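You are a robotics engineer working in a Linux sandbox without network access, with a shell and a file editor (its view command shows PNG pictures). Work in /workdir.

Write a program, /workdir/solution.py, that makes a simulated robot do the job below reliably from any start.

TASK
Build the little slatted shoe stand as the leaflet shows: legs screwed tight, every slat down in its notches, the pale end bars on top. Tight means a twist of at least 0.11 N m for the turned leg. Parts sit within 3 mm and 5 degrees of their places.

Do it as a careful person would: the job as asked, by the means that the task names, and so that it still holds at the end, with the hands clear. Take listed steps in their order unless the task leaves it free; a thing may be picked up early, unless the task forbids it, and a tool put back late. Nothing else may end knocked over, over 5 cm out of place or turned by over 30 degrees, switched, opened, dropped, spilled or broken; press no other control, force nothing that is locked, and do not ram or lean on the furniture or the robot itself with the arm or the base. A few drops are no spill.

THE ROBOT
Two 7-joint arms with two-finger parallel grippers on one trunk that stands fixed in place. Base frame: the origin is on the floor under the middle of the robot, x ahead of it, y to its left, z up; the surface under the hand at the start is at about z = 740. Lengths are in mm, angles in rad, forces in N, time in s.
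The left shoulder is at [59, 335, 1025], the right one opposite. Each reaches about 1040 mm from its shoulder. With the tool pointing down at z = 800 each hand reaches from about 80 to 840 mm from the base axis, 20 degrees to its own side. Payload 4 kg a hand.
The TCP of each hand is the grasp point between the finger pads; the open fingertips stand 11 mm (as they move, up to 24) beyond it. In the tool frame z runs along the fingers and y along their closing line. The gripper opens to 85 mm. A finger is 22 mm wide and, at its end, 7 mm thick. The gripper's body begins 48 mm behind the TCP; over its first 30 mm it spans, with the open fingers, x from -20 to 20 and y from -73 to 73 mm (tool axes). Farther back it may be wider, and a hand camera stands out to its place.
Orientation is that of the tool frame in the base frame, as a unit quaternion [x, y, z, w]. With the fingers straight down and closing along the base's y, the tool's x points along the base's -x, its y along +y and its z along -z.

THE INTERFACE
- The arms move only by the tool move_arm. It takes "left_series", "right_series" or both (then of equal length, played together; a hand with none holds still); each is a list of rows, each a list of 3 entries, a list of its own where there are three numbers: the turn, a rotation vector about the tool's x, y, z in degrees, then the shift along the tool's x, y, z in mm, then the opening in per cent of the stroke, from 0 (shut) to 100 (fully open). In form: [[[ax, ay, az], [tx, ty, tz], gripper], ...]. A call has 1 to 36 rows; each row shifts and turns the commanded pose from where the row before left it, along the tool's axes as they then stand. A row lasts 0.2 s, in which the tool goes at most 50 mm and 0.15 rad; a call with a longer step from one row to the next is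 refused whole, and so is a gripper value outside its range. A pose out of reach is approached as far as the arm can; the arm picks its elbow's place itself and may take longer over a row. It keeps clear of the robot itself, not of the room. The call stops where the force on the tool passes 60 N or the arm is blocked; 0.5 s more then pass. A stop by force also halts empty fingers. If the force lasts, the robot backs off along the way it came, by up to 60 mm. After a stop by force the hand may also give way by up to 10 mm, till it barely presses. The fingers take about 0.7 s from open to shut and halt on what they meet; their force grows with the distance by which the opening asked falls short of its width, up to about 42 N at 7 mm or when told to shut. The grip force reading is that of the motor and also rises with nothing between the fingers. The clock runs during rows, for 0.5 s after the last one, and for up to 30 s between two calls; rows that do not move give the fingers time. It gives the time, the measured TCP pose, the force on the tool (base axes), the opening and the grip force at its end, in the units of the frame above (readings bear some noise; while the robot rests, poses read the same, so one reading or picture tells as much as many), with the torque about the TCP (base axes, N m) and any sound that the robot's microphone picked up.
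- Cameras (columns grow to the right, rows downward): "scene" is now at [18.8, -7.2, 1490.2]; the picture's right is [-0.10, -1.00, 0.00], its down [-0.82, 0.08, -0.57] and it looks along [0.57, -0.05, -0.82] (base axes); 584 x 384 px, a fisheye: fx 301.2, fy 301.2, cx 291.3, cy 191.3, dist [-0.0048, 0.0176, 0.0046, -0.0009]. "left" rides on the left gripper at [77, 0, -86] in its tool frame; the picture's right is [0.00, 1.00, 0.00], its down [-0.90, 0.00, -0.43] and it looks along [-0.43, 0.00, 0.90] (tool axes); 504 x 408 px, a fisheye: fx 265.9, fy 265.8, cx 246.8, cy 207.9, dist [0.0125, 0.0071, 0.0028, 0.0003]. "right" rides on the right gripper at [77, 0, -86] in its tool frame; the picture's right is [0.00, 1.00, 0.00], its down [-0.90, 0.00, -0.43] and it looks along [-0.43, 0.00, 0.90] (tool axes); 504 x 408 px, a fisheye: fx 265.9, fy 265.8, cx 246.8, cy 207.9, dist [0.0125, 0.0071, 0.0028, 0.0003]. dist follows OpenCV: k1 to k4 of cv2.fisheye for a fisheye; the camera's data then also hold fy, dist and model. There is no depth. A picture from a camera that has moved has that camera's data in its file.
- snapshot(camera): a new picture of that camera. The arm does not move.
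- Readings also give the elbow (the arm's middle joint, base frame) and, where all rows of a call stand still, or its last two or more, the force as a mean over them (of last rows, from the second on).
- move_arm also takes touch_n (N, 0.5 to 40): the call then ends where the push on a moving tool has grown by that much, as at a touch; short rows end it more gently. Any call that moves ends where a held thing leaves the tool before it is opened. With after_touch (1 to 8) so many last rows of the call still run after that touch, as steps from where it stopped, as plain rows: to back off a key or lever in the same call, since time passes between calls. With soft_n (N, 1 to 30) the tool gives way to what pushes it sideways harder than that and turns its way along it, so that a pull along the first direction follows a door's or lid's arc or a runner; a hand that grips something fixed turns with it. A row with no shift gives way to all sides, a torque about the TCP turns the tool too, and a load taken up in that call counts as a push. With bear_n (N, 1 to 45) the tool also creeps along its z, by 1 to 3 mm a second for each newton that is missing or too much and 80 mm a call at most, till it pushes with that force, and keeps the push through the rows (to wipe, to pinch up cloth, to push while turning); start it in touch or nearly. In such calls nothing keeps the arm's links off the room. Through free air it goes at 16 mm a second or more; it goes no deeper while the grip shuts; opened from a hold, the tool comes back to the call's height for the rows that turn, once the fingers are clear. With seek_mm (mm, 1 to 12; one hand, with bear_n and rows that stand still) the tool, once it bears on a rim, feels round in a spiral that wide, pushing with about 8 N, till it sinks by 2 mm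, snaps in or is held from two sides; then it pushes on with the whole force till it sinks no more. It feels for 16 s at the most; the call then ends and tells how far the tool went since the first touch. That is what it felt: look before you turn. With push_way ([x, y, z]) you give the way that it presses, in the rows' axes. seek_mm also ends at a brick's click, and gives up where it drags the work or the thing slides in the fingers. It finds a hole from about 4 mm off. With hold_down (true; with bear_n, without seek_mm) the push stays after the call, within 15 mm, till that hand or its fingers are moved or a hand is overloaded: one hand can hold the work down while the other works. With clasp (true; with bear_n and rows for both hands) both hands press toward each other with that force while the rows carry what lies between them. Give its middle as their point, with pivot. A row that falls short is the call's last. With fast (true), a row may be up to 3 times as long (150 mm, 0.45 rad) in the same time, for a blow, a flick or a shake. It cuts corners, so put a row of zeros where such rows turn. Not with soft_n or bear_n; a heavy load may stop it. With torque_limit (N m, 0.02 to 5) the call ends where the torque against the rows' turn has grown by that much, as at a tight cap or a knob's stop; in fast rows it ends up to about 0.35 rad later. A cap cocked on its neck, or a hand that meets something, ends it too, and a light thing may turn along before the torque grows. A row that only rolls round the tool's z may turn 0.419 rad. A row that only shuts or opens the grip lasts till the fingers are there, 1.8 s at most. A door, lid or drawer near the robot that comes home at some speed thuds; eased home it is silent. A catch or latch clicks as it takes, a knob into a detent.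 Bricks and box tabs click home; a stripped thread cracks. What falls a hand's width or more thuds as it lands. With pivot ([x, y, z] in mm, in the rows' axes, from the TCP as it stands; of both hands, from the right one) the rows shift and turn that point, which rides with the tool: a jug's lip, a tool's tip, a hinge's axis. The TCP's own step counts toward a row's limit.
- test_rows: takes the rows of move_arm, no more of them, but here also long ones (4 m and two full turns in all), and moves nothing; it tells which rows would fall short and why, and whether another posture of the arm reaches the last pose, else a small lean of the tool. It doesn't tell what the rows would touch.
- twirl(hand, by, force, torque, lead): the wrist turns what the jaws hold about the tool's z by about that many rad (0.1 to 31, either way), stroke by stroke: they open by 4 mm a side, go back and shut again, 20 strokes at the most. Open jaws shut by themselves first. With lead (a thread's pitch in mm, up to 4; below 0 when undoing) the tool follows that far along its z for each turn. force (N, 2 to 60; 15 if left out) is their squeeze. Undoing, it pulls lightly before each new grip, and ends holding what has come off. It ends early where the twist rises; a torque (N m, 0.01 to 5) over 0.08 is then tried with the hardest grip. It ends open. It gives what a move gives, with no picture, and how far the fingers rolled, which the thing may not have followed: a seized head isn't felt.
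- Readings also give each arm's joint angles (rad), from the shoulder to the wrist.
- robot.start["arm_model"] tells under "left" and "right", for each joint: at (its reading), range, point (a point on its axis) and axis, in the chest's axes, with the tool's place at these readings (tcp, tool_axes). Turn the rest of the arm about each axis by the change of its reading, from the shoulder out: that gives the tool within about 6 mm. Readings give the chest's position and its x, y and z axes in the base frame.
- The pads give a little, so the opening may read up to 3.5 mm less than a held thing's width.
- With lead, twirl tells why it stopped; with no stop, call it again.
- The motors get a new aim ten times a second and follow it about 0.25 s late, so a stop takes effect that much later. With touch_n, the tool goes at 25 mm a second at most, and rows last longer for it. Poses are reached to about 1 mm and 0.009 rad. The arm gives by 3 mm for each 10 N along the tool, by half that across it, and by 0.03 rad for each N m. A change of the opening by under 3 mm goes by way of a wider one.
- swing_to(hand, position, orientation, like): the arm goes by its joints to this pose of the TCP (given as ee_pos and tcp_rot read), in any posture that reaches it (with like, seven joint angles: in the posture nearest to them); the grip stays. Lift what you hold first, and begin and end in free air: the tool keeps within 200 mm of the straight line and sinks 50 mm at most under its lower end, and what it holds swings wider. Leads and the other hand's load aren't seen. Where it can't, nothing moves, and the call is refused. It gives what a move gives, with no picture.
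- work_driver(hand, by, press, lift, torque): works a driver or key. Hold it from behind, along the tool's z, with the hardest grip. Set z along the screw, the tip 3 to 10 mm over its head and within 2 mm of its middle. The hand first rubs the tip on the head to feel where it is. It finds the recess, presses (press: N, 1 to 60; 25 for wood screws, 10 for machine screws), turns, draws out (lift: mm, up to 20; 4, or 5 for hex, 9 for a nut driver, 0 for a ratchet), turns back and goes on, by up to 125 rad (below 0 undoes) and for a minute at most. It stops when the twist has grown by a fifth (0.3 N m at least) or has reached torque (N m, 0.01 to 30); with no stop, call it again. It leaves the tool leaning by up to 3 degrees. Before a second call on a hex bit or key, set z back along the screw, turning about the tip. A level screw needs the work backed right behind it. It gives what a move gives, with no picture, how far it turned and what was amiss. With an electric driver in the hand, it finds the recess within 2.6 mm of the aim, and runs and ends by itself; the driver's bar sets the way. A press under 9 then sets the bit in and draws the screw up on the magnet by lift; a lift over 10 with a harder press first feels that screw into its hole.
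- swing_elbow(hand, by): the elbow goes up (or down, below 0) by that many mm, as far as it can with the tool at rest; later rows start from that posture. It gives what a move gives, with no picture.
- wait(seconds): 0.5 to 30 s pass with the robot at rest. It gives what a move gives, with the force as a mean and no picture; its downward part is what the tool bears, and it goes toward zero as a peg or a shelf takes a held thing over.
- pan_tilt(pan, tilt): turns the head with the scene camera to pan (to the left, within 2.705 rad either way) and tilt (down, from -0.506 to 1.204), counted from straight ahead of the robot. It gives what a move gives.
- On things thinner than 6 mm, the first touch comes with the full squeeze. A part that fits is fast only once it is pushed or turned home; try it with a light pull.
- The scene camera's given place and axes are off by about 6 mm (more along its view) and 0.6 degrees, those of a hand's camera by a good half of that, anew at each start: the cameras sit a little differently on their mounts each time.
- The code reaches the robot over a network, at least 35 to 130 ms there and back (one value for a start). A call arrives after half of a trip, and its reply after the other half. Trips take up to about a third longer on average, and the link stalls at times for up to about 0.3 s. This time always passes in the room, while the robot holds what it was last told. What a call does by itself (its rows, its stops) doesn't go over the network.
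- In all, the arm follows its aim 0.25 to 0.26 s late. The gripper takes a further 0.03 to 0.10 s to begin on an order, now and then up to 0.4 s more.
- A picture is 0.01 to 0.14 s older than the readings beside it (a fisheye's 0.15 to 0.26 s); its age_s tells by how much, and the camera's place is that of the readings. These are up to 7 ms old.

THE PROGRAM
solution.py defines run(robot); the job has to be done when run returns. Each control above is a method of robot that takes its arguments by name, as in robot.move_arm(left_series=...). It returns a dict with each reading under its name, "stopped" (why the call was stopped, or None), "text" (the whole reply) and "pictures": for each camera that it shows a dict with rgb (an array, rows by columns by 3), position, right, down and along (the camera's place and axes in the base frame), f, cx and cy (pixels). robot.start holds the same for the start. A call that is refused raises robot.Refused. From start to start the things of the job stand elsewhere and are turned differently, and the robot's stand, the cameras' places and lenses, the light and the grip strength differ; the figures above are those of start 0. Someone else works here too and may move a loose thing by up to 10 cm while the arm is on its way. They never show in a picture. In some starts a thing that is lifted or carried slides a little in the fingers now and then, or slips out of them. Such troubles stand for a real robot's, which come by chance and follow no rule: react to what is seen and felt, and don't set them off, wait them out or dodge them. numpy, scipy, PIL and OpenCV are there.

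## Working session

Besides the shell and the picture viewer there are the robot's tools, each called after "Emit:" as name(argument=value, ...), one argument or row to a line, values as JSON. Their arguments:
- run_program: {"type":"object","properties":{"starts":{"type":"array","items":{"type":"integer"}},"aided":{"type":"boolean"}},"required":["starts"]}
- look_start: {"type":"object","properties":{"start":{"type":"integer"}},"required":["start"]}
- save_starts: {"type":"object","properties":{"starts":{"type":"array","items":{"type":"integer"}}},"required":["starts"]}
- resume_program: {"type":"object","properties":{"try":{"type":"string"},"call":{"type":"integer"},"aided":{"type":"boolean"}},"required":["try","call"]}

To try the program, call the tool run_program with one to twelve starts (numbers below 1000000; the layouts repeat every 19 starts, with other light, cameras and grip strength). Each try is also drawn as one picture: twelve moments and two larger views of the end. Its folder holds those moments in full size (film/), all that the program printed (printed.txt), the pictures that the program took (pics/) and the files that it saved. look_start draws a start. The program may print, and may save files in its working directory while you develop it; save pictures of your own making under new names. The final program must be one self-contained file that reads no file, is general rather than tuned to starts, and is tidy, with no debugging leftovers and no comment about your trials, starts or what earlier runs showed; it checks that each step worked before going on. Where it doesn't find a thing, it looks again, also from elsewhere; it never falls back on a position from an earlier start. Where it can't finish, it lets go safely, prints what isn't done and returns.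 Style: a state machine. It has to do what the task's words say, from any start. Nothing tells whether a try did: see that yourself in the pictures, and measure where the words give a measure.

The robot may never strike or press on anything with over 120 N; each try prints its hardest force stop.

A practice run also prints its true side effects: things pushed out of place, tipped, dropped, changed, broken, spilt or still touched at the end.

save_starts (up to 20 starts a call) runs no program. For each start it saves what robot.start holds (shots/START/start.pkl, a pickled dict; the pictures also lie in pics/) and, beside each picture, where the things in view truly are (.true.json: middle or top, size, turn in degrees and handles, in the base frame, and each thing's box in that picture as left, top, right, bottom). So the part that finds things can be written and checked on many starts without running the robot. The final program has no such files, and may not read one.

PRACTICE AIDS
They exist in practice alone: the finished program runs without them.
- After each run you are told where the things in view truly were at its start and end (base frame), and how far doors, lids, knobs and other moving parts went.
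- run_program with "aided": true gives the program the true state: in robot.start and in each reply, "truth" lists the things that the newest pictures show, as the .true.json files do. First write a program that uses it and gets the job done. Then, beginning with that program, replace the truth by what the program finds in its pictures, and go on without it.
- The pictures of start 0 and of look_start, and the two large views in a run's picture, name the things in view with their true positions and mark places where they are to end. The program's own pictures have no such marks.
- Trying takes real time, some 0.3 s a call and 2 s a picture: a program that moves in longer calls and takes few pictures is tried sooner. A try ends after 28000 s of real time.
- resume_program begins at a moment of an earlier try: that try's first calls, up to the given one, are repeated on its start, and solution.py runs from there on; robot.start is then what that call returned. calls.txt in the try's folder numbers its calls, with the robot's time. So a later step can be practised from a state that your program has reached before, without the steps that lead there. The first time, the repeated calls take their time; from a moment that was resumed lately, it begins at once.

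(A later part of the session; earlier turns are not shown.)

```bash
cd /workdir; cat src/a_geometry.py src/b_vision.py
```

```text
"""Builds the little slatted shoe stand with two arms.

The hand cameras are calibrated on the base frame. Every part is found by its colour and measured
by fitting its edges to the pictures: on the table, in the hand and on the stand. A state machine
then works through the leaflet: lower slats, legs, rails, upper slats, end bars.

Lengths are in mm and angles in rad. A pose is a 4 x 4 matrix. A part's x runs along it and its z
points up; a leg's z is its axis. Poses of the stand's places are counted from the base frame, whose
origin is in its middle, level with the tops of its rails.
"""
import functools
import itertools
from dataclasses import dataclass, field
from enum import Enum, auto

import cv2
import numpy as np
from scipy.spatial.transform import Rotation

deg = np.radians
norm = np.linalg.norm

TABLE_Z, MAT_Z = 740.0, 749.0
STUD_X, STUD_Y = 150.0, 60.0        # places of the studs, and so of the legs
BLOCK_TOP, STUD_TOP = 2.0, 14.0     # heights over the frame's origin
FRAME_HEIGHT = 37.0                 # of that origin over the mat
LEG_SHOULDER, LEG_LENGTH = 117.0, 159.0
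NOTCH_DEPTH = 5.0


# ------------------------------------------------------------------------------------------ poses

def pose(x=0.0, y=0.0, z=0.0, yaw=0.0, pitch=0.0, roll=0.0):
    result = np.eye(4)
    result[:3, :3] = Rotation.from_euler("ZYX", [yaw, pitch, roll]).as_matrix()
    result[:3, 3] = x, y, z
    return result


def from_twist(twist):
    result = np.eye(4)
    result[:3, :3] = Rotation.from_rotvec(twist[3:]).as_matrix()
    result[:3, 3] = twist[:3]
    return result


def to_twist(T):
    return np.r_[T[:3, 3], Rotation.from_matrix(T[:3, :3]).as_rotvec()]


def inverse(T):
    result = np.eye(4)
    result[:3, :3] = T[:3, :3].T
    result[:3, 3] = -T[:3, :3].T @ T[:3, 3]
    return result


def apply(T, points):
    return np.asarray(points, float) @ T[:3, :3].T + T[:3, 3]


def shifted(T, x=0.0, y=0.0, z=0.0):
    """The pose, or all these poses, moved along the base's axes."""
    result = T.copy()
    result[..., :3, 3] += x, y, z
    return result


def turned(T, yaw):
    """The pose turned about the vertical through its origin."""
    result = pose(yaw=yaw) @ T
    result[:3, 3] = T[:3, 3]
    return result


def yaw_of(T):
    return np.arctan2(T[1, 0], T[0, 0])


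def tilt_of(T):
    return np.arccos(np.clip(T[2, 2], -1, 1))


def unit(vectors):
    return vectors / np.maximum(norm(vectors, axis=-1, keepdims=True), 1e-9)


def box(x0, x1, y0, y1, z0, z1):
    return np.sort(np.array([[x0, y0, z0], [x1, y1, z1]], float), axis=0)


def ray_hits(eye, points, boxes, limit=1.0, shrink=0.15):
    """Tells which rays from the eye meet a box before `limit` times the way to their point."""
    way = points - eye
    way = np.where(np.abs(way) < 1e-9, 1e-9, way)[:, None]
    low, high = (boxes[:, 0] + shrink - eye) / way, (boxes[:, 1] - shrink - eye) / way
    enter, leave = np.minimum(low, high).max(-1), np.maximum(low, high).min(-1)
    return ((enter < leave) & (enter < limit) & (leave > 0)).any(1)


def box_distance(points, boxes):
    """Signed distance from each point to each box."""
    out = np.abs(points[:, None] - boxes.mean(1)) - (boxes[:, 1] - boxes[:, 0]) / 2
    return norm(np.maximum(out, 0), axis=-1) + np.minimum(out.max(-1), 0)


def box_skin(boxes, step):
    """Points on the faces of the boxes."""
    clouds = []
    for low, high in boxes:
        axes = [np.linspace(a, b, int(np.ceil((b - a) / step)) + 1) for a, b in zip(low, high)]
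        grid = np.stack(np.meshgrid(*axes), -1).reshape(-1, 3)
        clouds.append(grid[((grid == low) | (grid == high)).any(1)])
    return np.vstack(clouds)


# ----------------------------------------------------------------------------------------- shapes

def line(start, end, count):
    """Edge samples, each a point and a direction, along a straight edge."""
    start, end = np.array(start, float), np.array(end, float)
    share = (np.arange(count)[:, None] + 1) / (count + 1)
    return np.hstack([start + share * (end - start), np.tile(unit(end - start), (count, 1))])


def polygon(corners, count):
    return [line(corners[i], corners[i - 1], count) for i in range(len(corners))]


def ring(x, y, z, radius, count):
    angle = np.arange(count) * 2 * np.pi / count
    cos, sin = np.cos(angle), np.sin(angle)
    return np.c_[x + radius * cos, y + radius * sin, z + 0 * cos, -sin, cos, 0 * cos]


def cuboid_edges(a, b, c, counts):
    edges = []
    for s, t in itertools.product((-1, 1), repeat=2):
        edges += [line((-a, s * b, t * c), (a, s * b, t * c), counts[0]),
                  line((s * a, -b, t * c), (s * a, b, t * c), counts[1]),
                  line((s * a, t * b, -c), (s * a, t * b, c), counts[2])]
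    return edges


def notched_beam(half_length, outer, inner, top, notches):
    """Edges and boxes of a beam whose notches open toward its side at y = inner."""
    back, floor, bottom = outer + 7.6 * np.sign(inner - outer), top - NOTCH_DEPTH, top - 21.8
    edges = [line((-half_length, y, z), (half_length, y, z), 40)
             for y, z in ((outer, top), (outer, bottom), (inner, bottom))]
    boxes = [box(-half_length, half_length, outer, inner, bottom, floor),
             box(-half_length, half_length, outer, back, bottom, top)]
    ends = np.r_[-half_length, np.c_[notches - 14, notches + 14].ravel(), half_length]
    for x0, x1 in ends.reshape(-1, 2):
        edges.append(line((x0, inner, top), (x1, inner, top), int((x1 - x0) / 5)))
        boxes.append(box(x0, x1, outer, inner, bottom, top))
    for x0, x1 in ends[1:-1].reshape(-1, 2):
        edges.append(line((x0, inner, floor), (x1, inner, floor), 5))
        for z in (top, floor):
            edges += [line((x0, inner, z), (x0, back, z), 4), line((x1, inner, z), (x1, back, z), 4),
                      line((x0, back, z), (x1, back, z), 5)]
    return edges, boxes


class Shape:
    """A thing made of boxes: its edges for the cameras and its bulk for the clearances."""

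    def __init__(self, name, colour, edges, boxes, bulk=None, symmetry=1):
        self.name, self.colour = name, colour
        self.edges, self.boxes = np.vstack(edges), np.array(boxes)
        self.bulk = self.boxes if bulk is None else np.array(bulk)
        low, high = self.bulk[:, 0].min(0), self.bulk[:, 1].max(0)
        self.centre, self.half = (low + high) / 2, (high - low) / 2
        self.skin = box_skin(self.bulk, 7.0)
        self.turns = np.arange(symmetry) * 2 * np.pi / symmetry     # about z, that leave it looking the same

    def outline(self, eye):
        """The edge samples that an eye at this place in the shape's frame sees."""
        return self.edges[~ray_hits(eye, self.edges[:, :3], self.boxes)]

    def covers(self, eye, points):
        return ray_hits(eye, points, self.boxes, limit=np.inf, shrink=0.0)


class Turned(Shape):
    """A thing turned about its z, given by its radius at each height."""

    def __init__(self, name, colour, profile, rims, sides, bulk):
        self.heights, self.radii = np.array(profile, float).T
        self.sides = np.array(sides, float)
        rings = [ring(0, 0, z, self.radius(z), count) for z, count in rims]
        super().__init__(name, colour, rings, bulk, bulk, 12)
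        self.skin = np.vstack([ring(0, 0, z, self.radius(z), 10)[:, :3]
                               for z in np.linspace(0, self.heights[-1], 20)])

    def radius(self, z):
        return np.interp(z, self.heights, self.radii, left=0.0, right=0.0)

    def pierced(self, eye, points, distances, depth):
        path = points[:, None] + unit(eye - points)[:, None] * distances[:, None]
        return (norm(path[..., :2], axis=-1) < self.radius(path[..., 2]) - depth).any(1)

    def outline(self, eye):
        z, radius = self.sides, self.radius(self.sides)
        slope = (self.radius(z + 1) - self.radius(z - 1)) / 2
        cosine = (radius + slope * (eye[2] - z)) / max(norm(eye[:2]), 1e-6)
        samples = [self.edges]
        for side in (-1, 1):
            angle = np.arctan2(eye[1], eye[0]) + side * np.arccos(np.clip(cosine, -1, 1))
            points = np.c_[radius * np.cos(angle), radius * np.sin(angle), z]
            along = unit(np.cross(np.c_[np.cos(angle), np.sin(angle), -slope], eye - points))
            samples.append(np.hstack([points, along])[np.abs(cosine) < 1])
        samples = np.vstack(samples)
        return samples[~self.pierced(eye, samples[:, :3], np.arange(1.5, 160, 3.0), 0.2)]

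    def covers(self, eye, points):
        return self.pierced(eye, points, np.arange(-160, 160, 3.0), 0.0)


def make_frame():
    edges, boxes, bulk = [], [], []
    for s in (-1, 1):
        beam = notched_beam(STUD_X - 17.3, s * (STUD_Y + 14.85), s * (STUD_Y - 14.85), 0.0, LOWER_NOTCHES)
        edges, boxes = edges + beam[0], boxes + beam[1]
        edges += [line((s * STUD_X + side, -42.7, z), (s * STUD_X + side, 42.7, z), 14)
                  for side in (-11.85, 11.85) for z in (0.0, -21.8)]
        boxes.append(box(s * STUD_X - 11.85, s * STUD_X + 11.85, -STUD_Y, STUD_Y, -21.8, 0))
        bulk += [box(-STUD_X, STUD_X, s * (STUD_Y - 15), s * (STUD_Y + 15), -22, 0), boxes[-1]]
    for x, y in STUDS:
        corners = [(x + i * 17.3, y + j * 17.3, BLOCK_TOP) for i, j in ((1, 1), (1, -1), (-1, -1), (-1, 1))]
        edges += polygon(corners, 6) + [ring(x, y, STUD_TOP, 3.9, 8)]
        boxes.append(box(x - 17.3, x + 17.3, y - 17.3, y + 17.3, -24, BLOCK_TOP))
        bulk += [box(x - 17.5, x + 17.5, y - 17.5, y + 17.5, -FRAME_HEIGHT, BLOCK_TOP),
                 box(x - 4, x + 4, y - 4, y + 4, BLOCK_TOP, STUD_TOP)]
    return Shape("frame", "red", edges, boxes, bulk)


def make_rail():
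    edges, boxes = notched_beam(166.9, -14.8, 14.8, 10.9, UPPER_NOTCHES)
    for s in (-1, 1):
        edges += [line((s * 166.9, -14.8, z), (s * 166.9, 14.8, z), 6) for z in (-10.9, 10.9)]
        edges.append(ring(s * STUD_X, 0, 10.9, 6.5, 14))
    return Shape("rail", "red", edges, boxes, [box(-167, 167, -15, 15, -11, 11)])


def make_leg():
    profile = [(0, 14), (11, 14), (13, 11.5), (17, 13.2), (22, 10.5), (30, 11.8), (40, 13.4), (50, 14.4),
               (60, 14.8), (70, 14.4), (80, 13.2), (90, 11.4), (95, 10.5), (99, 13.2), (104, 11.5), (105, 14),
               (LEG_SHOULDER, 14), (LEG_SHOULDER + 0.01, 5.5), (155, 5.5), (LEG_LENGTH, 3.8)]
    rims = [(0, 28), (LEG_SHOULDER, 28), (LEG_LENGTH, 10)]
    sides = np.r_[3, 7, np.arange(32, 90, 4), 108, 111, 114, np.arange(122, 154, 4)]
    bulk = [box(-14, 14, -14, 14, 0, LEG_SHOULDER), box(-5.5, 5.5, -5.5, 5.5, LEG_SHOULDER, LEG_LENGTH)]
    return Turned("leg", "red", profile, rims, sides, bulk)


def make_leaflet():
    """The tent card as a staircase, counted from the mat on which it stands."""
    steps = [box(-213, 213, -76 - 0.57 * z, -380 + 0.57 * z, z, z + 15) for z in range(0, 270, 15)]
    card = Shape("leaflet", None, [np.zeros((0, 6))], steps)
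    card.skin = np.array([(x, y, step[1, 2]) for step in steps for y in step[:, 1] for x in np.linspace(-213, 213, 43)])
    return card


LOWER_NOTCHES = 50.0 * (np.arange(5) - 2)
UPPER_NOTCHES = 44.0 * (np.arange(6) - 2.5)
STUDS = [(x, y) for y in (STUD_Y, -STUD_Y) for x in (-STUD_X, STUD_X)]

FRAME, RAIL, LEG, LEAFLET = make_frame(), make_rail(), make_leg(), make_leaflet()
SLAT = Shape("slat", "red", cuboid_edges(66.3, 12.8, 6.6, (24, 7, 2)), [box(-66.3, 66.3, -12.8, 12.8, -6.6, 6.6)],
             [box(-66.5, 66.5, -13, 13, -7, 7)], 2)
BAR = Shape("end bar", "pale",
            cuboid_edges(76.85, 13.8, 6.25, (26, 7, 2))
            + [ring(x, 0, z, 6.45, 14) for x in (-STUD_Y, STUD_Y) for z in (-6.25, 6.25)],
            [box(-76.85, 76.85, -13.8, 13.8, -6.25, 6.25)], [box(-77, 77, -14, 14, -6.5, 6.5)], 2)
MAT = Shape("mat", "not table", polygon([(465, 281.5, 0), (465, -281.5, 0), (-465, -281.5, 0), (-465, 281.5, 0)], 30),
            [box(-465, 465, -281.5, 281.5, -9, 0)])
TABLE_TOP = box(-584, 584, -480, 291, -1e3, 1e3)    # inside its rim, counted from the mat


@dataclass(eq=False)
class Thing:
    shape: Shape
    pose: np.ndarray
    failures: int = 0

    @property
    def middle(self):
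        return apply(self.pose, self.shape.centre)


def fingertip(width):
    """How far the fingertips stand beyond the TCP at this opening."""
    return np.interp(width, [14, 26, 36, 45, 60, 85], [24.2, 23.9, 22.9, 21.8, 18.9, 10.8])


def finger_boxes(width):
    """Both fingers from their tips back to the gripper's body, in the tool frame."""
    tip, half = fingertip(width), width / 2
    links = [(11, half, half + 7.2, tip - 19, tip), (11, half, half + 14, tip - 38, tip - 19),
             (19, half, half + 30, tip - 60, tip - 36), (20, min(half, 22), 73, -80, tip - 58)]
    return np.array([box(-x, x, s * y0, s * y1, z0, z1) for x, y0, y1, z0, z1 in links for s in (-1, 1)]
                    + [box(-38, 38, -45, 45, -150, -68)])


def hand_boxes(width):
    """Fingers, body, camera and wrist."""
    return np.vstack([finger_boxes(width), [box(-20, 20, -30, 30, -80, -48), box(-43, 43, -73, 73, -150, -78),
                                            box(20, 105, -25, 25, -115, -62), box(0, 90, -48, 48, -200, -135),
                                            box(-48, 48, -48, 48, -350, -150)]])


@functools.cache
def hand_skin(width):
    return box_skin(hand_boxes(width)[:-1], 14.0)


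# ----------------------------------------------------------------------------------------- vision

def ramp(values, low, high):
    return np.clip((values - low) / (high - low), 0, 1)


def sample(image, pixels):
    """The image at these pixels, given as an array of any shape that ends in (column, row)."""
    flat = pixels.reshape(-1, 2).astype(np.float32)
    padded = np.vstack([flat, np.zeros((-len(flat) % 512, 2), np.float32)]).reshape(-1, 512, 2)
    values = cv2.remap(image, padded, None, cv2.INTER_CUBIC, borderMode=cv2.BORDER_REPLICATE)
    return values.reshape(-1, *image.shape[2:])[:len(flat)].reshape(pixels.shape[:-1] + image.shape[2:])


class View:
    """A picture with its camera. The colour maps are taken relative to the mat's colour in it."""

    def __init__(self, picture, camera, mount, mat_points, tool=None, width=None):
        self.camera, self.tool, self.width = camera, tool, width
        self.rgb = np.asarray(picture["rgb"])[..., :3]
        self.focal = np.array([picture["f"], picture["fy"]])
        self.centre = np.array([picture["cx"], picture["cy"]])
        self.dist = np.asarray(picture["dist"], float)
        self.stated = np.eye(4)
        axes = np.array([picture["right"], picture["down"], picture["along"]], float).T
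        self.stated[:3, :3] = Rotation.from_matrix(axes).as_matrix()
        self.stated[:3, 3] = picture["position"]
        self.set_mount(mount)
        self.map_colours(mat_points)

    def set_mount(self, mount):
        """Takes the camera's offset from its stated place, and marks what the fingers hide."""
        self.pose = self.stated @ mount
        self.eye = self.pose[:3, 3]
< truncated lines 350-351 >
...= (np.hypot(columns - self.centre[0], rows - self.centre[1]) > 1.08 * self.focal[0]).astype(np.uint8)
        if self.tool is not None:
            for part in finger_boxes(self.width):
                pixels = self.project(apply(self.tool, box_skin([part], 15.0)))
                cv2.fillConvexPoly(blind, cv2.convexHull(pixels.round().astype(np.int32)), 1)
        blind[[0, -1]] = blind[:, [0, -1]] = 1
        self.clear = cv2.dilate(blind, np.ones((7, 7), np.uint8)) == 0

    def map_colours(self, mat_points):
        logs = np.log(cv2.GaussianBlur(self.rgb.astype(np.float32), (0, 0), 0.8) + 4)
        tints = np.dstack([logs[..., 0] - logs[..., 1], logs[..., 1] - logs[..., 2], logs[..., 1]])
        pixels = self.project(mat_points)
        seen = sample(tints, pixels[self.shows(pixels)]) if self.shows(pixels).sum() > 50 else tints[::8, ::8]
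        seen = seen.reshape(-1, 3)
        tan = (seen[:, 1] > 0.12) & (seen[:, 0] > 0.05) & (seen[:, 0] < seen[:, 1] + 0.15)
        seen = seen[tan] if tan.sum() > 20 else seen
        mat = np.median(seen, axis=0)
        for reach in (0.12, 0.08, 0.05):
            near = norm(seen[:, :2] - mat[:2], axis=1) < reach
            mat = np.median(seen[near], axis=0) if near.any() else mat
        redness, yellowness, light = np.moveaxis(tints - mat, -1, 0)
        glare = ramp(-yellowness, 0.09, 0.17) * ramp(redness - 0.6 * yellowness, -0.1, -0.02)
        red = np.maximum(ramp(redness - 0.3 * np.maximum(yellowness, 0), 0.08, 0.2), glare)
        teal = ramp(-redness, 0.2, 0.35) * (1 - red)
        pale = ramp(yellowness + 0.5 * redness + 0.15 * np.clip(light, 0, 0.3), 0.035, 0.11) * (1 - red)
        self.maps = {"red": red, "pale": pale, "table": teal, "not table": 1 - teal,
                     "rgb": self.rgb.astype(np.float32) * np.float32(140 / np.exp(mat[2]))}

    def project(self, points):
        local = (points - self.eye) @ self.pose[:3, :3]
        radius = np.maximum(np.hypot(local[..., 0], local[..., 1]), 1e-9)
        angle = np.arctan2(radius, local[..., 2])
        bent = angle * np.polyval(np.r_[self.dist[::-1], 1], np.minimum(angle, 1.6) ** 2)
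        return local[..., :2] * (bent / radius)[..., None] * self.focal + self.centre

    def shows(self, pixels):
        height, width = self.clear.shape
        return self.clear[np.clip(pixels[..., 1], 0, height - 1).astype(int),
                          np.clip(pixels[..., 0], 0, width - 1).astype(int)]

    def hidden(self, points, things):
        result = np.zeros(len(points), bool)
        rays = unit(points - self.eye)
        for thing in things:
            way = apply(thing.pose, thing.shape.centre) - self.eye
            if not (norm(np.cross(rays, way), axis=1) < norm(thing.shape.half) + 2).any():
                continue
            back = inverse(thing.pose)
            result |= ray_hits(apply(back, self.eye), apply(back, points), thing.shape.bulk, 0.995, -1.0)
        return result

    def shadow(self, things):
        """The part of the picture that shows neither the fingers nor these things."""
        blind = np.zeros(self.clear.shape, np.uint8)
        for thing in things:
            for part in thing.shape.bulk:
                pixels = self.project(apply(thing.pose, box_skin([part], 40.0)))
                cv2.fillConvexPoly(blind, cv2.convexHull(pixels.round().astype(np.int32)), 1)
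        return self.clear & (cv2.dilate(blind, np.ones((3, 3), np.uint8)) == 0)


@dataclass
class Edges:
    """A shape's visible edge samples in one view."""
    points: np.ndarray
    pixels: np.ndarray
    normals: np.ndarray     # across the edge, in the picture
    inward: np.ndarray      # on the silhouette, 1 or -1 as the normal points into the shape or out; else 0
    crowded: np.ndarray     # another edge runs close beside it


def visible_edges(view, thing, others=()):
    shape, T = thing.shape, thing.pose
    eye = apply(inverse(T), view.eye)
    samples = shape.outline(eye)
    points = apply(T, samples[:, :3])
    keep = view.shows(view.project(points))
    keep[keep] = ~view.hidden(points[keep], others)
    local, along, points = samples[keep, :3], samples[keep, 3:], points[keep]
    pixels = view.project(points)
    tangents = unit(view.project(apply(T, local + 0.5 * along)) - pixels)
    normals = np.c_[tangents[:, 1], -tangents[:, 0]]
    across = unit(np.cross(along, local - eye)) * 0.7
    sense = np.sign(((view.project(apply(T, local + across)) - pixels) * normals).sum(1))
    inward = sense * (shape.covers(eye, local + across).astype(int) - shape.covers(eye, local - across))
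    gap = normals @ pixels.T - (normals * pixels).sum(1)[:, None]
    run = tangents @ pixels.T - (tangents * pixels).sum(1)[:, None]
    apart = norm(np.cross(local[None] - local[:, None], along[:, None]), axis=-1) > 3.5
    crowded = ((np.abs(gap) < 2.5) & (np.abs(run) < 4) & apart & (np.abs(tangents @ tangents.T) > 0.9)).any(1)
    return Edges(points, pixels, normals, inward, crowded)


def find_edges(view, edges, channel, reach):
    """Searches along each normal; gives the offset to the edge in pixels and how sure that is (0 to 1)."""
    if len(edges.pixels) == 0:
        return np.zeros(0), np.zeros(0)
    steps = np.arange(-reach - 1, reach + 1.01, 0.5)
    tangents = edges.normals[:, ::-1] * (1, -1)
    pixels = edges.pixels[:, None] + steps[:, None] * edges.normals[:, None]
    profile = np.mean([sample(view.maps[channel], pixels + side * tangents[:, None]) for side in (-1.2, 0, 1.2)], 0)
    change = profile[:, 2:] - profile[:, :-2]
    if channel == "rgb":
        slope = norm(change, axis=-1) / 20 * np.where(edges.crowded & (edges.inward == 0), 0, 1)[:, None]
    else:
        slope = change * edges.inward[:, None] / 0.25
    steps, middle = steps[2:-2], slope[:, 1:-1]
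    peaks = (middle >= slope[:, :-2]) & (middle > slope[:, 2:]) & view.shows(pixels[:, 2:-2])
    merit = np.where(peaks, np.clip(middle, 0, 1.5) * np.exp(-0.5 * (steps / (0.6 * reach)) ** 2), 0)
    best, row = merit.argmax(1), np.arange(len(merit))
    before, peak, after = (slope[row, best + k] for k in range(3))
    offset = steps[best] + 0.25 * np.clip((before - after) / np.minimum(before - 2 * peak + after, -1e-6), -1, 1)
    return offset, np.where(merit[row, best] > 0, ramp(peak, 0.2, 0.7), 0)


def edge_gradient(view, edges):
    """Pixels along its normal that each sample moves for a millimetre along each axis of the base."""
    moved = view.project(edges.points[:, None] + 0.1 * np.eye(3)) - edges.pixels[:, None]
    return (moved * edges.normals[:, None]).sum(-1) / 0.1


def twist_rows(T, points, gradient):
    """The same for a twist of the frame T, which carries the points."""
    local = gradient @ T[:3, :3]
    return np.hstack([local, np.cross(apply(inverse(T), points), local)])


def robust_solve(rows, offsets, sureness, scale, stiffness, drift):
    """The least squares step with Cauchy weights, pulled back toward where the search began."""
    step = np.zeros(rows.shape[1])
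    for width in (4 * scale, 2 * scale, scale, scale):
        weights = sureness / (1 + ((offsets - rows @ step) / width) ** 2) / (2 * scale) ** 2
        normal = rows.T @ (rows * weights[:, None]) + np.diag(stiffness)
        step = np.linalg.solve(normal, rows.T @ (weights * offsets) - stiffness * drift)
    return step, normal


def slack(shift, turn):
    """How far a pose may be off, in mm and degrees, as one number or one for each of its axes."""
    return np.r_[np.broadcast_to(shift, 3), deg(np.broadcast_to(turn, 3))]


COARSE = (("colour", 10), ("colour", 6), ("colour", 4), ("rgb", 3), ("rgb", 2), ("rgb", 2))
FINE = (("rgb", 4), ("rgb", 3), ("rgb", 2), ("rgb", 2))


@dataclass
class Fit:
    pose: np.ndarray
    score: float = 0.0      # share of the visible edges that were found in their place
    count: int = 0          # visible edge samples
    spread: np.ndarray = field(default_factory=lambda: np.full(6, np.inf))

    def good(self, score=0.6, count=30):
        return self.score >= score and self.count >= count


def fit(views, shape, guess, freedom, others=(), passes=COARSE, riders=()):
    """Moves the shape from the guess until its edges, and those of things fixed to it, lie on the pictures'."""
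    T = guess
    for channel, reach in passes:
        members = [Thing(shape, T)] + [Thing(rider.shape, T @ rider.pose) for rider in riders]
        rows, offsets, sureness, judged = [[np.zeros((0, 6))], [[]], [[]], [np.zeros(0, bool)]]
        for view, member in itertools.product(views, members):
            edges = visible_edges(view, member, [*others, *(each for each in members if each is not member)])
            offset, sure = find_edges(view, edges, shape.colour if channel == "colour" else channel, reach)
            rows.append(twist_rows(T, edges.points, edge_gradient(view, edges)))
            offsets.append(offset)
            sureness.append(sure)
            judged.append(~edges.crowded | (edges.inward != 0))
        rows, offsets, sureness, judged = (np.concatenate(each) for each in (rows, offsets, sureness, judged))
        if judged.sum() < 8:
            return Fit(T)
        step, normal = robust_solve(rows, offsets, sureness, reach / 5, freedom ** -2.0, to_twist(inverse(guess) @ T))
        T = T @ from_twist(step)
    found = sureness * (1 - ramp(np.abs(offsets - rows @ step), 0.7, 1.4))
    return Fit(T, found[judged].mean(), int(judged.sum()), np.sqrt(np.diag(np.linalg.inv(normal))))


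def calibrate(views, frame, others):
    """Fits the frame and each hand camera's offset on its mount to views from many sides."""
    cameras = sorted({view.camera for view in views})
    mounts = {camera: np.eye(4) for camera in cameras}
    freedom = np.r_[slack((30, 30, 0.01), (0.01, 0.01, 10)), np.tile(slack(4, 0.5), len(cameras))]
    for channel, reach in (("red", 12), ("red", 8), ("red", 5), *3 * [("rgb", 3)], *4 * [("rgb", 2)]):
        rows, offsets, sureness = [], [], []
        for view in views:
            edges = visible_edges(view, Thing(FRAME, frame), others)
            gradient = edge_gradient(view, edges)
            block = np.zeros((len(gradient), len(freedom)))
            column = 6 + 6 * cameras.index(view.camera)
            block[:, :6] = twist_rows(frame, edges.points, gradient)
            block[:, column:column + 6] = -twist_rows(view.pose, edges.points, gradient)
            offset, sure = find_edges(view, edges, channel, reach)
            rows.append(block)
            offsets.append(offset)
            sureness.append(sure)
        drift = np.r_[np.zeros(6), np.concatenate([to_twist(mounts[camera]) for camera in cameras])]
        step, _ = robust_solve(np.vstack(rows), np.concatenate(offsets), np.concatenate(sureness), reach / 5,
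                               freedom ** -2.0, drift)
        frame = frame @ from_twist(step[:6])
        for i, camera in enumerate(cameras):
            mounts[camera] = mounts[camera] @ from_twist(step[6 + 6 * i:12 + 6 * i])
        for view in views:
            view.set_mount(mounts[view.camera])
    return frame, mounts


class Chart:
    """A grid over the table into which the views' colour maps are drawn from above."""

    def __init__(self, low, high, cell):
        self.low, self.cell = np.array(low, float), cell
        self.grid = np.stack(np.meshgrid(*[np.arange(a, b, cell) for a, b in zip(low, high)], indexing="ij"), -1)

    def cells(self, points):
        index = np.clip(np.round((points[:, :2] - self.low) / self.cell), 0, np.array(self.grid.shape[:2]) - 1)
        return tuple(index.astype(int).T)

    def layers(self, views, masks, channel, z):
        """The colour map of each view at height z; NaN where that view can't tell."""
        points = np.dstack([self.grid, np.full(self.grid.shape[:2], z)])
        result = []
        for view, mask in zip(views, masks):
            pixels = view.project(points).astype(np.float32)
            seen = cv2.remap(mask.astype(np.uint8), pixels, None, cv2.INTER_NEAREST) > 0
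            seen &= norm(points[..., :2] - view.eye[:2], axis=-1) < 1.7 * (view.eye[2] - z)
            result.append(np.where(seen, cv2.remap(view.maps[channel], pixels, None, cv2.INTER_LINEAR), np.nan))
        return np.array(result, np.float32)

    def hull(self, views, masks, channel, z, witnesses=1):
        """Where the views agree that the colour fills that place."""
        layers = np.sort(self.layers(views, masks, channel, z), axis=0)
        count = (~np.isnan(layers)).sum(0)
        lenient = np.take_along_axis(layers, (count[None] >= 4).astype(int), 0)[0]
        return np.nan_to_num((layers[0] + lenient) / 2) * (count >= witnesses)

    def mean(self, views, masks, channel, z):
        layers = self.layers(views, masks, channel, z)
        return np.nansum(layers, 0) / np.maximum((~np.isnan(layers)).sum(0), 1).astype(np.float32)

    def matches(self, image, terms, floor, limit, turns=60):
        """Places (x, y, yaw) where a template fits; a term is (weight, length, width, x, y) of a patch."""
        size = int(np.ceil(np.hypot(*image.shape))) + 20
        best, best_yaw = np.full(image.shape, -1, np.float32), np.zeros(image.shape)
        for yaw in np.arange(turns) * np.pi / turns:
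            turn = cv2.getRotationMatrix2D((image.shape[1] / 2, image.shape[0] / 2), -np.degrees(yaw), 1)
            turn[:, 2] += (size - np.array(image.shape[::-1])) / 2
            turned, merit = cv2.warpAffine(image.astype(np.float32), turn, (size, size)), 0
            for weight, length, width, x, y in terms:
                mean = cv2.blur(turned, (int(width / self.cell) | 1, int(length / self.cell) | 1))
                merit = merit + weight * np.roll(mean, (-round(x / self.cell), -round(y / self.cell)), (0, 1))
            merit = cv2.warpAffine(merit, turn, image.shape[::-1], flags=cv2.INTER_LINEAR | cv2.WARP_INVERSE_MAP)
            best_yaw[merit > best] = yaw
            best = np.maximum(best, merit)
        found = []
        while len(found) < limit and best.max() > floor:
            cell = np.unravel_index(best.argmax(), best.shape)
            found.append((*self.grid[cell], best_yaw[cell]))
            local = (self.grid - self.grid[cell]) @ pose(yaw=best_yaw[cell])[:2, :2]
            best[(np.abs(local[..., 0]) < 0.45 * terms[0][1] + 12) & (np.abs(local[..., 1]) < 18)] = -1
        return found


def stick_template(length, width):
    return [(1.0, length - 8, width - 8, 0, 0)] + [term for s in (-1, 1) for term in (
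        (-0.25, length, 6, 0, s * (width / 2 + 7)), (-0.25, 8, width - 8, s * (length / 2 + 8), 0))]


POST_TEMPLATE = [(1.4, 24, 24, 0, 0), (-1.4, 60, 60, 0, 0)]
FRAME_TEMPLATE = [(0.5, 320, 22, 0, STUD_Y), (0.5, 320, 22, 0, -STUD_Y), (0.25, 18, 130, STUD_X, 0),
                  (0.25, 18, 130, -STUD_X, 0), (-0.8, 240, 50, 0, 0), (-0.2, 14, 130, 185, 0),
                  (-0.2, 14, 130, -185, 0)]
MAT_TEMPLATE = [(0.5, 90, 550, 520, 0), (0.5, 90, 550, -520, 0), (-2.0, 920, 550, 0, 0)]
```

```bash
cd /workdir; cat src/c_scene.py src/d_arm.py
```

```text
# ------------------------------------------------------------------------------------------ scene

@dataclass(eq=False)
class Place:
    """Where a part belongs, counted from the frame."""
    name: str
    shape: Shape
    pose: np.ndarray
    depth: float                # how far the part sinks from where it could catch on a rim
    seated: np.ndarray = None   # the pose in which the part was seen there


def leaflet_steps():
    shoulder = BLOCK_TOP + LEG_SHOULDER
    dowel = LEG_LENGTH - LEG_SHOULDER
    across = np.pi / 2
    return [
        [Place(f"lower slat {i + 1}", SLAT, pose(x, 0, 7 - NOTCH_DEPTH, across), NOTCH_DEPTH)
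         for i, x in enumerate(LOWER_NOTCHES)],
        [Place(f"leg {i + 1}", LEG, pose(x, y, BLOCK_TOP), STUD_TOP - BLOCK_TOP) for i, (x, y) in enumerate(STUDS)],
        [Place(f"rail {i + 1}", RAIL, pose(0, y, shoulder + 11, np.pi * (y > 0)), dowel)
         for i, y in enumerate((STUD_Y, -STUD_Y))],
        [Place(f"upper slat {i + 1}", SLAT, pose(x, 0, shoulder + 22 + 7 - NOTCH_DEPTH, across), NOTCH_DEPTH)
         for i, x in enumerate(UPPER_NOTCHES)],
        [Place(f"end bar {i + 1}", BAR, pose(x, 0, shoulder + 22 + 6.5, across), dowel - 22)
         for i, x in enumerate((-STUD_X, STUD_X))]]


def tidied(shape, T):
    """Of the poses that look the same, the one with z most upward; a lying leg gets its x upward."""
    if shape is LEG:
        return T @ pose(yaw=np.arctan2(T[2, 1], T[2, 0]) if tilt_of(T) > deg(20) else -yaw_of(T))
    return T @ pose(roll=np.pi) if shape is not RAIL and T[2, 2] < 0 else T


def overlap(one, other):
    """The share of a thing's skin that lies in or at another."""
    points = apply(inverse(other.pose) @ one.pose, one.shape.skin)
    return (box_distance(points, other.shape.bulk).min(1) < -2.5).mean()


class Scene:
    """What is known of the table: the furniture, the stand so far and the loose parts."""

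    def __init__(self, frame, mat):
        self.frame, self.mat, self.leaflet = Thing(FRAME, frame), Thing(MAT, mat), Thing(LEAFLET, mat)
        self.steps = leaflet_steps()
        self.places = [place for step in self.steps for place in step]
        self.loose = []

    def built(self, *shapes):
        return [Thing(place.shape, self.frame.pose @ place.seated) for place in self.places
                if place.seated is not None and (place.shape in shapes or not shapes)]

    def things(self, *but):
        return [thing for thing in (self.frame, self.leaflet, *self.built(), *self.loose) if thing not in but]

    def open_places(self):
        """The places still empty in the first step of the leaflet that isn't done."""
        empty = ([place for place in step if place.seated is None] for step in self.steps)
        return next((places for places in empty if places), [])

    def missing(self, shape):
        needed = sum(place.shape is shape and place.seated is None for place in self.places)
        return needed - sum(thing.shape is shape for thing in self.loose)

    def ground(self, points, margin=2.0):
        """The height of the mat, the table or its rim under these points."""
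        local = apply(inverse(self.mat.pose), points)
        on_mat = (np.abs(local[..., :2]) < MAT.half[:2] + margin).all(-1)
        inside = ((local > TABLE_TOP[0] + margin) & (local < TABLE_TOP[1] - margin)).all(-1)
        return np.where(on_mat, MAT_Z, np.where(inside, TABLE_Z, RIM_Z))

    def chart(self, cell):
        corners = apply(self.mat.pose, box_skin([TABLE_TOP], 1e4))[:, :2]
        return Chart(corners.min(0) - 30, corners.max(0) + 30, cell)

    def cloud(self, but, near, radius):
        """The points on all things that lie within the radius of a place."""
        clouds = [apply(thing.pose, thing.shape.skin) for thing in self.things(but)
                  if norm(thing.middle - near) < radius + norm(thing.shape.half)]
        points = np.vstack([np.zeros((0, 3)), *clouds])
        return points[norm(points - near, axis=1) < radius]

    def heights(self, chart, things, margin):
        """A map of the things' heights, spread by the margin."""
        image = np.zeros(chart.grid.shape[:2], np.float32)
        for thing in things:
            points = apply(thing.pose, thing.shape.skin)
            np.maximum.at(image, chart.cells(points), points[:, 2])
        size = 2 * int(np.ceil(margin / chart.cell)) + 1
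        return cv2.dilate(image, cv2.getStructuringElement(cv2.MORPH_ELLIPSE, (size, size)))

    # Measuring the stand

    def target(self, place):
        """The pose that a part has to take; an upper slat goes where the rails' notches are seen to be."""
        T, rails = self.frame.pose @ place.pose, self.built(RAIL)
        if place.shape is RAIL:         # a little outward on its dowels, which leaves the slats more room
            return T @ pose(y=-0.4)
        if place.shape is SLAT and len(rails) == 2:
            near, far = (apply(rail.pose, (side * place.pose[0, 3], 0, 0)) for side, rail in zip((-1, 1), rails))
            return pose(*(near + far)[:2] / 2, T[2, 3], np.arctan2(*(near - far)[1::-1]))
        return T

    def locate_stand(self, views, in_front=()):
        """Fits the frame with its legs and rails; tells whether it was found."""
        riders = [Thing(place.shape, place.seated) for place in self.places
                  if place.seated is not None and place.shape in (LEG, RAIL)]
        others = [*in_front, *self.built(SLAT, BAR), *self.loose]
        for shift, turn, passes in ((3, 1, FINE), (10, 4, (("rgb", 12), ("rgb", 8), ("rgb", 5), *FINE))):
            found = fit(views, FRAME, self.frame.pose, slack((shift, shift, 0.01), (0.01, 0.01, turn)), others, passes, riders)
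            if found.good(0.6, 60):
                self.frame.pose = found.pose
                return True
        return False

    def locate_built(self, views, place, freedom, in_front=()):
        """Fits the part at a place, beginning where it was last seen or else where it belongs."""
        seated, place.seated = place.seated, None
        others = [*in_front, *self.things()]
        place.seated = seated
        guess = self.target(place) if seated is None else self.frame.pose @ seated
        return fit(views, place.shape, guess, freedom, others, FINE)

    def seat(self, place, T):
        """Records a part at its place if this pose is near enough to it."""
        error = to_twist(inverse(self.frame.pose @ place.pose) @ T)
        if norm(error[:2]) > 2.4 or abs(error[2]) > 2.0 or norm(error[3:]) > deg(3.5):
            return False
        place.seated = place.pose if place.shape is LEG else place.pose @ pose(*error[:2], yaw=error[5])
        return True

    # Finding the loose parts

    def measure(self, views, thing, guesses, freedom, passes=COARSE):
        """Fits a part in the few views that show most of it from near by."""
        others = self.things(thing)
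        points = apply(guesses[0], thing.shape.edges[::5, :3])

        def worth(view):
            seen = view.shows(view.project(points)) & ~view.hidden(points, others)
            return seen.mean() / norm(view.eye - points.mean(0)) ** 2

        chosen = sorted(views, key=worth, reverse=True)[:4]
        fits = [fit(chosen, thing.shape, guess, freedom, others, passes) for guess in guesses]
        top = max(each.score for each in fits)
        return max((self.rested(chosen, thing.shape, each, others) for each in fits if each.score >= top - 0.1),
                   key=lambda each: each.score)

    def rested(self, views, shape, found, others):
        """Fits again with the part flat on the ground, if it lies nearly so where the ground is even."""
        T = found.pose
        points = apply(T, shape.skin)
        ground = self.ground(points, -2.0)
        axis = np.eye(3)[np.abs(T[2, :3]).argmax()]
        up = axis * np.sign(T[2, :3])
        if not found.good(0.4) or np.ptp(ground) > 0 or points[:, 2].min() > ground[0] + 5 or T[2, :3] @ up < 0.97:
            return found
        T = self.laid(shape, T @ from_twist(np.r_[0, 0, 0, np.cross(up, T[2, :3])]), -2.0)
        return fit(views, shape, T, slack(2.05 - 2 * axis, 0.05 + 2 * axis), others, FINE)

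    def adopt(self, views, shape, guesses, freedom):
        """Takes a part into the scene if one of the guesses leads to a good fit in a free place."""
        thing = Thing(shape, guesses[0])
        if self.missing(shape) <= 0 or any(overlap(thing, other) > 0.15 for other in self.things()):
            return
        found = self.measure(views, thing, guesses, freedom)
        thing.pose = tidied(shape, found.pose)
        sunk = TABLE_Z - apply(thing.pose, shape.skin)[:, 2].min()
        if found.good(0.55, 50) and sunk < 4 and all(overlap(thing, other) < 0.05 for other in self.things()):
            self.loose.append(thing)

    def find_standing_legs(self, views, chart):
        masks = [view.shadow(self.things()) for view in views]
        image = np.mean([chart.hull(views, masks, "red", MAT_Z + z, 2) for z in (30, 50, 70, 90)], axis=0)
        for x, y, _ in chart.matches(image * self.on_table(chart), POST_TEMPLATE, 0.3, 14, turns=1):
            guess = pose(x, y, self.ground((x, y, 0)))
            self.adopt(views, LEG, [guess], slack((8, 8, 4), (2, 2, 0.01)))

    def find_lying(self, views, chart, shape, length, width, attitudes, floor):
        masks = [view.shadow(self.things()) for view in views]
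        fuse = chart.mean if shape is BAR else chart.hull
        image = fuse(views, masks, shape.colour, MAT_Z + 5) * self.on_table(chart)
        for x, y, yaw in chart.matches(image, stick_template(length, width), floor, self.missing(shape) + 6):
            guesses = [self.laid(shape, pose(x, y, 0, yaw) @ attitude @ pose(*-shape.centre)) for attitude in attitudes]
            self.adopt(views, shape, guesses, slack(6, (12, 4, 5)) if shape is not LEG else slack(8, (5, 5, 0.01)))

    def on_table(self, chart):
        local = apply(inverse(self.mat.pose), np.dstack([chart.grid, chart.grid[..., 0] * 0]))
        return ((local > TABLE_TOP[0]) & (local < TABLE_TOP[1])).all(-1)

    def laid(self, shape, T, margin=2.0):
        """The pose moved up or down until the part rests at the ground's mean height."""
        points = apply(T, shape.skin)
        return shifted(T, z=self.ground(points, margin).mean() - points[:, 2].min())

    def refresh(self, view, part):
        """Measures a part from near by; tells whether it and the things round it are still there."""
        found = self.measure([view], part, [part.pose], STILL[part.shape is LEG], COARSE[1:])
        if not found.good(0.6):
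            return False
        part.pose = found.pose
        return True

    def settle(self, view, part):
        """Takes a part that has just been set down back into the scene; a tipped one has fallen over."""
        T, shape = part.pose, part.shape
        guesses = [T]
        if shape is not LEG and abs(T[2, 1]) > 0.3:
            roll = np.arctan2(T[2, 1], T[2, 2])
            flat = T @ pose(roll=np.trunc(roll / (np.pi / 2)) * np.pi / 2 - roll)
            guesses = [self.laid(shape, shifted(flat, *(shift * unit(T[:2, 1])))) for shift in (-16, -8, 0, 8, 16)]
        found = self.measure([view], part, guesses, slack(5, (3, 3, 0.01 if shape is LEG else 5)))
        if found.good(0.6):
            part.pose = tidied(shape, found.pose)
            self.loose.append(part)
        return found.good(0.6)

    def find_parts(self, views):
        """Checks the parts known so far against new views, and looks for all others."""
        for thing in list(self.loose):
            found = self.measure(views, thing, [thing.pose], STILL[thing.shape is LEG], FINE)
            thing.pose = tidied(thing.shape, found.pose)
            if not found.good(0.55, 50):
                self.loose.remove(thing)
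        chart = self.chart(2.0)
        if self.missing(LEG) > 0:
            self.find_standing_legs(views, chart)
        for shape, length, width, attitudes, floor in LYING:
            if self.missing(shape) > 0:
                self.find_lying(views, chart, shape, length, width, attitudes, floor)


def attitudes(yaws, rolls, pitch=0):
    return [pose(yaw=deg(yaw), pitch=deg(pitch), roll=deg(roll)) for yaw in yaws for roll in rolls]


RIM_Z = TABLE_Z + 3
STILL = {False: slack(2.5, (3, 1.5, 2)), True: slack(2.5, (1.5, 1.5, 0.01))}
LYING = [(RAIL, 334, 30, attitudes((0, 180), (0, 15, -15)), 0.55),
         (SLAT, 133, 26, attitudes((0,), (0, 25, -25, 90)), 0.5),
         (BAR, 154, 28, attitudes((0,), (0, 25, -25, 90)), 0.3),
         (LEG, 117, 26, [turn @ pose(21) @ pose(pitch=np.pi / 2) for turn in attitudes((0, 180), (0,))], 0.5),
         (RAIL, 334, 24, attitudes((0, 180), (90, -90, 180)), 0.5),
         (SLAT, 133, 16, attitudes((0,), (90, 0, 25, -25)), 0.35)]


def find_mat(views, near):
    chart = Chart(near[:2] - (500, 750), near[:2] + (500, 750), 6.0)
    image = chart.mean(views, [view.clear for view in views], "table", TABLE_Z)
    guesses = [pose(x, y, MAT_Z, yaw) for x, y, yaw in chart.matches(image, MAT_TEMPLATE, 0.2, 1, turns=36)]
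    guesses.append(pose(near[0], near[1], MAT_Z, np.pi / 2))
    passes = [("colour", reach) for reach in (30, 20, 10, 5, 3)]
    fits = [fit(views, MAT, guess, slack((40, 40, 0.01), (0.01, 0.01, 4)), passes=passes) for guess in guesses]
    return max(fits, key=lambda each: each.score)


# ------------------------------------------------------------------------------------------- arms

STROKE = 85.0
WRIST_LENGTH = 309.5        # from the wrist's centre to the TCP
FULL_REACH = 730.0          # from the shoulder to the wrist's centre
EASY_REACH = 712.0
DOWN = pose(pitch=np.pi)
MAT_AREA = np.stack(np.meshgrid(np.arange(280, 800, 12.0), np.arange(-450, 450, 12.0), [MAT_Z]), -1).reshape(-1, 3)


class Mishap(Exception):
    """A step did not go as planned."""


class Dropped(Mishap):
    """The part left the fingers."""


def pointing(x, y, z, yaw, lean=0.0, roll=0.0):
    """A tool pose from angles in degrees; at yaw 0 it points down with its camera toward the robot."""
    return pose(x, y, z, deg(yaw)) @ DOWN @ pose(pitch=deg(lean), roll=deg(roll))


class Link:
    """The robot with its latest readings."""

    def __init__(self, robot):
        self.robot, self.readings = robot, dict(robot.start)
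        self.mounts = {}

    def call(self, name, **arguments):
        try:
            reply = getattr(self.robot, name)(**arguments)
        except self.robot.Refused as refusal:
            raise Mishap(f"{name} was refused: {refusal}")
        self.readings.update(reply)
        return reply

    def view(self, camera, tool=None, width=None):
        picture = self.call("snapshot", camera=camera)["pictures"][camera]
        return View(picture, camera, self.mounts.get(camera, np.eye(4)), MAT_AREA, tool, width)


class Arm:
    """One arm: its readings, the pose that it was last told (aim) and the part in its fingers."""

    def __init__(self, link, name):
        self.link, self.name = link, name
        self.side = 1 if name == "left" else -1
        shoulder = link.readings["arm_model"][name]["point"][1]
        self.shoulder = link.readings["chest position"] + np.array(shoulder) @ link.readings["chest axes"]
        self.opening = STROKE
        self.held = None        # a Thing whose pose is counted from the tool
        self.take_bearings()

    def read(self, name):
        return np.array(self.link.readings[f"{self.name}_{name}"], float)

    @property
    def width(self):
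        return float(self.read("width"))

    @property
    def tool(self):
        result = pose(*self.read("ee_pos"))
        result[:3, :3] = Rotation.from_quat(self.read("tcp_rot")).as_matrix()
        return result

    def view(self):
        return self.link.view(self.name, self.tool, self.width)

    def take_bearings(self):
        """After a move that the robot ended itself, the aim is known only as well as the tool follows it."""
        self.aim, self.doubt = self.tool, 3.0

    def sharpen_aim(self):
        """At the end of a slow move the tool scatters round the true aim, so each such reading refines it."""
        gain = self.doubt / (self.doubt + 1)
        self.aim = self.aim @ from_twist(gain * to_twist(inverse(self.aim) @ self.tool))
        self.doubt = (1 - gain) * self.doubt + 0.05

    # Reach

    def stretch(self, tools):
        return norm(tools[..., :3, 3] - WRIST_LENGTH * tools[..., :3, 2] - self.shoulder, axis=-1)

    def bearing(self, tools):
        """About which way the forearm points, seen from above."""
        way = tools[..., :3, 3] - WRIST_LENGTH * tools[..., :3, 2] - self.shoulder
        return np.arctan2(way[..., 1], way[..., 0]) - self.side * deg(10)

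    def roll_joint(self, tools):
        """About where the last joint stands at these poses; beyond its stop the elbow has to swing out."""
        yaw = np.arctan2(-tools[..., 1, 0] - tools[..., 0, 1], tools[..., 1, 1] - tools[..., 0, 0])
        return (self.side * (self.bearing(tools) - yaw) + deg(340)) % (2 * np.pi) - deg(160)

    def strain(self, tools):
        """How awkward these poses are for the arm; infinite where it can't take them."""
        stretch, joint = self.stretch(tools), np.degrees(self.roll_joint(tools))
        tilt = np.degrees(np.arccos(np.clip(-tools[..., 2, 2], -1, 1)))
        cost = np.maximum(stretch - 680, 0) / 12 + np.maximum(np.abs(joint) - 150, 0) / 10 + tilt / 12
        possible = (stretch < EASY_REACH + 8) & (stretch > 300) & (tilt < 62) & (joint > -150) & (joint < 190)
        possible &= self.side * tools[..., 1, 3] > -280
        return np.where(possible, cost, np.inf)

    def within_reach(self, tool):
        """The pose, drawn toward the shoulder if it lies too far out."""
        inward = unit(self.shoulder[:2] - tool[:2, 3])
        while self.stretch(tool) > EASY_REACH:
            tool = shifted(tool, *(4 * inward))
        return tool

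    # Motion

    def between(self, start, goal, step, turn):
        """Poses from the start to the goal that turn the way which the last joint allows."""
        def split(tool, joint):
            x, y, z, w = Rotation.from_matrix((tool @ DOWN)[:3, :3]).as_quat()
            expected = self.bearing(tool) + self.side * (np.pi - joint)
            yaw = expected + (2 * np.arctan2(z, w) - expected + np.pi) % (2 * np.pi) - np.pi
            return np.r_[tool[:3, 3], yaw, to_twist(pose(yaw=-yaw) @ tool @ DOWN)[3:]]

        first, last = split(start, self.read("joint angles")[6]), split(goal, self.roll_joint(goal))
        change = last - first
        if norm(to_twist(inverse(start) @ goal)[3:]) < 0.2 and norm(change[:3]) < 120:
            change[3] = (change[3] + np.pi) % (2 * np.pi) - np.pi
        count = int(np.ceil(max(norm(change[:3]) / step, (abs(change[3]) + norm(change[4:])) / turn, 1)))
        return [pose(*at[:4]) @ from_twist(np.r_[0, 0, 0, at[4:]]) @ DOWN
                for at in first + np.linspace(0, 1, count + 1)[1:, None] * change]

    def rows(self, start, poses):
        twists = [to_twist(inverse(a) @ b) for a, b in zip([start, *poses], poses)]
        return [[np.degrees(each[3:]).tolist(), each[:3].tolist(), 100 * self.opening / STROKE] for each in twists]

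    def play(self, poses, **options):
        """Runs through the poses, a row for each; tells whether a touch ended that early."""
        for first in range(0, len(poses), 36):
            start, batch = self.aim, poses[first:first + 36]
            reply = self.link.call("move_arm", **{f"{self.name}_series": self.rows(start, batch)}, **options)
            stopped = reply["stopped"] or ("out of reach" in reply["text"] and "out of reach")
            touched = bool(stopped) and "as much as was asked" in stopped
            self.aim = batch[-1]
            if touched:
                way = unit(batch[-1][:3, 3] - start[:3, 3])
                self.aim = shifted(self.aim, *(way * ((self.tool - self.aim)[:3, 3] @ way)))
            elif stopped:
                self.take_bearings()
            self.check_hold()
            if touched:
                return True
            if stopped:
                raise Mishap(f"the {self.name} arm: {stopped}")
        return False

    def check_hold(self):
        if self.held and self.width < 5:
            lost, self.held = Thing(self.held.shape, self.tool @ self.held.pose), None
            raise Dropped(f"the {lost.shape.name} slipped out of the {self.name} hand", lost)

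    def move(self, *goals, step=40.0):
        """Goes straight from goal to goal and eases into the last."""
        poses = [self.aim]
        for goal in goals:
            if np.abs(goal - poses[-1]).max() > 1e-6:
                change = to_twist(inverse(poses[-1]) @ goal)
                count = int(np.ceil(max(norm(change[:3]) / step, norm(change[3:]) / 0.14)))
                poses += [poses[-1] @ from_twist(change * (i + 1) / count) for i in range(count)]
        if len(poses) > 1:
            back = to_twist(inverse(poses[-1]) @ poses[-2])
            poses[-1:] = [poses[-1] @ from_twist(back * share) for share in (0.45, 0.15, 0.04, 0.0)]
        self.play(poses[1:] or poses)

    def feel(self, goal, force, step=2.0):
        """Goes slowly to the goal; tells whether it touched something on the way."""
        return self.play(self.between(self.aim, goal, step, 0.02), touch_n=force)

    def grip(self, opening):
        self.opening = min(opening, STROKE)
        self.play([self.aim])
```

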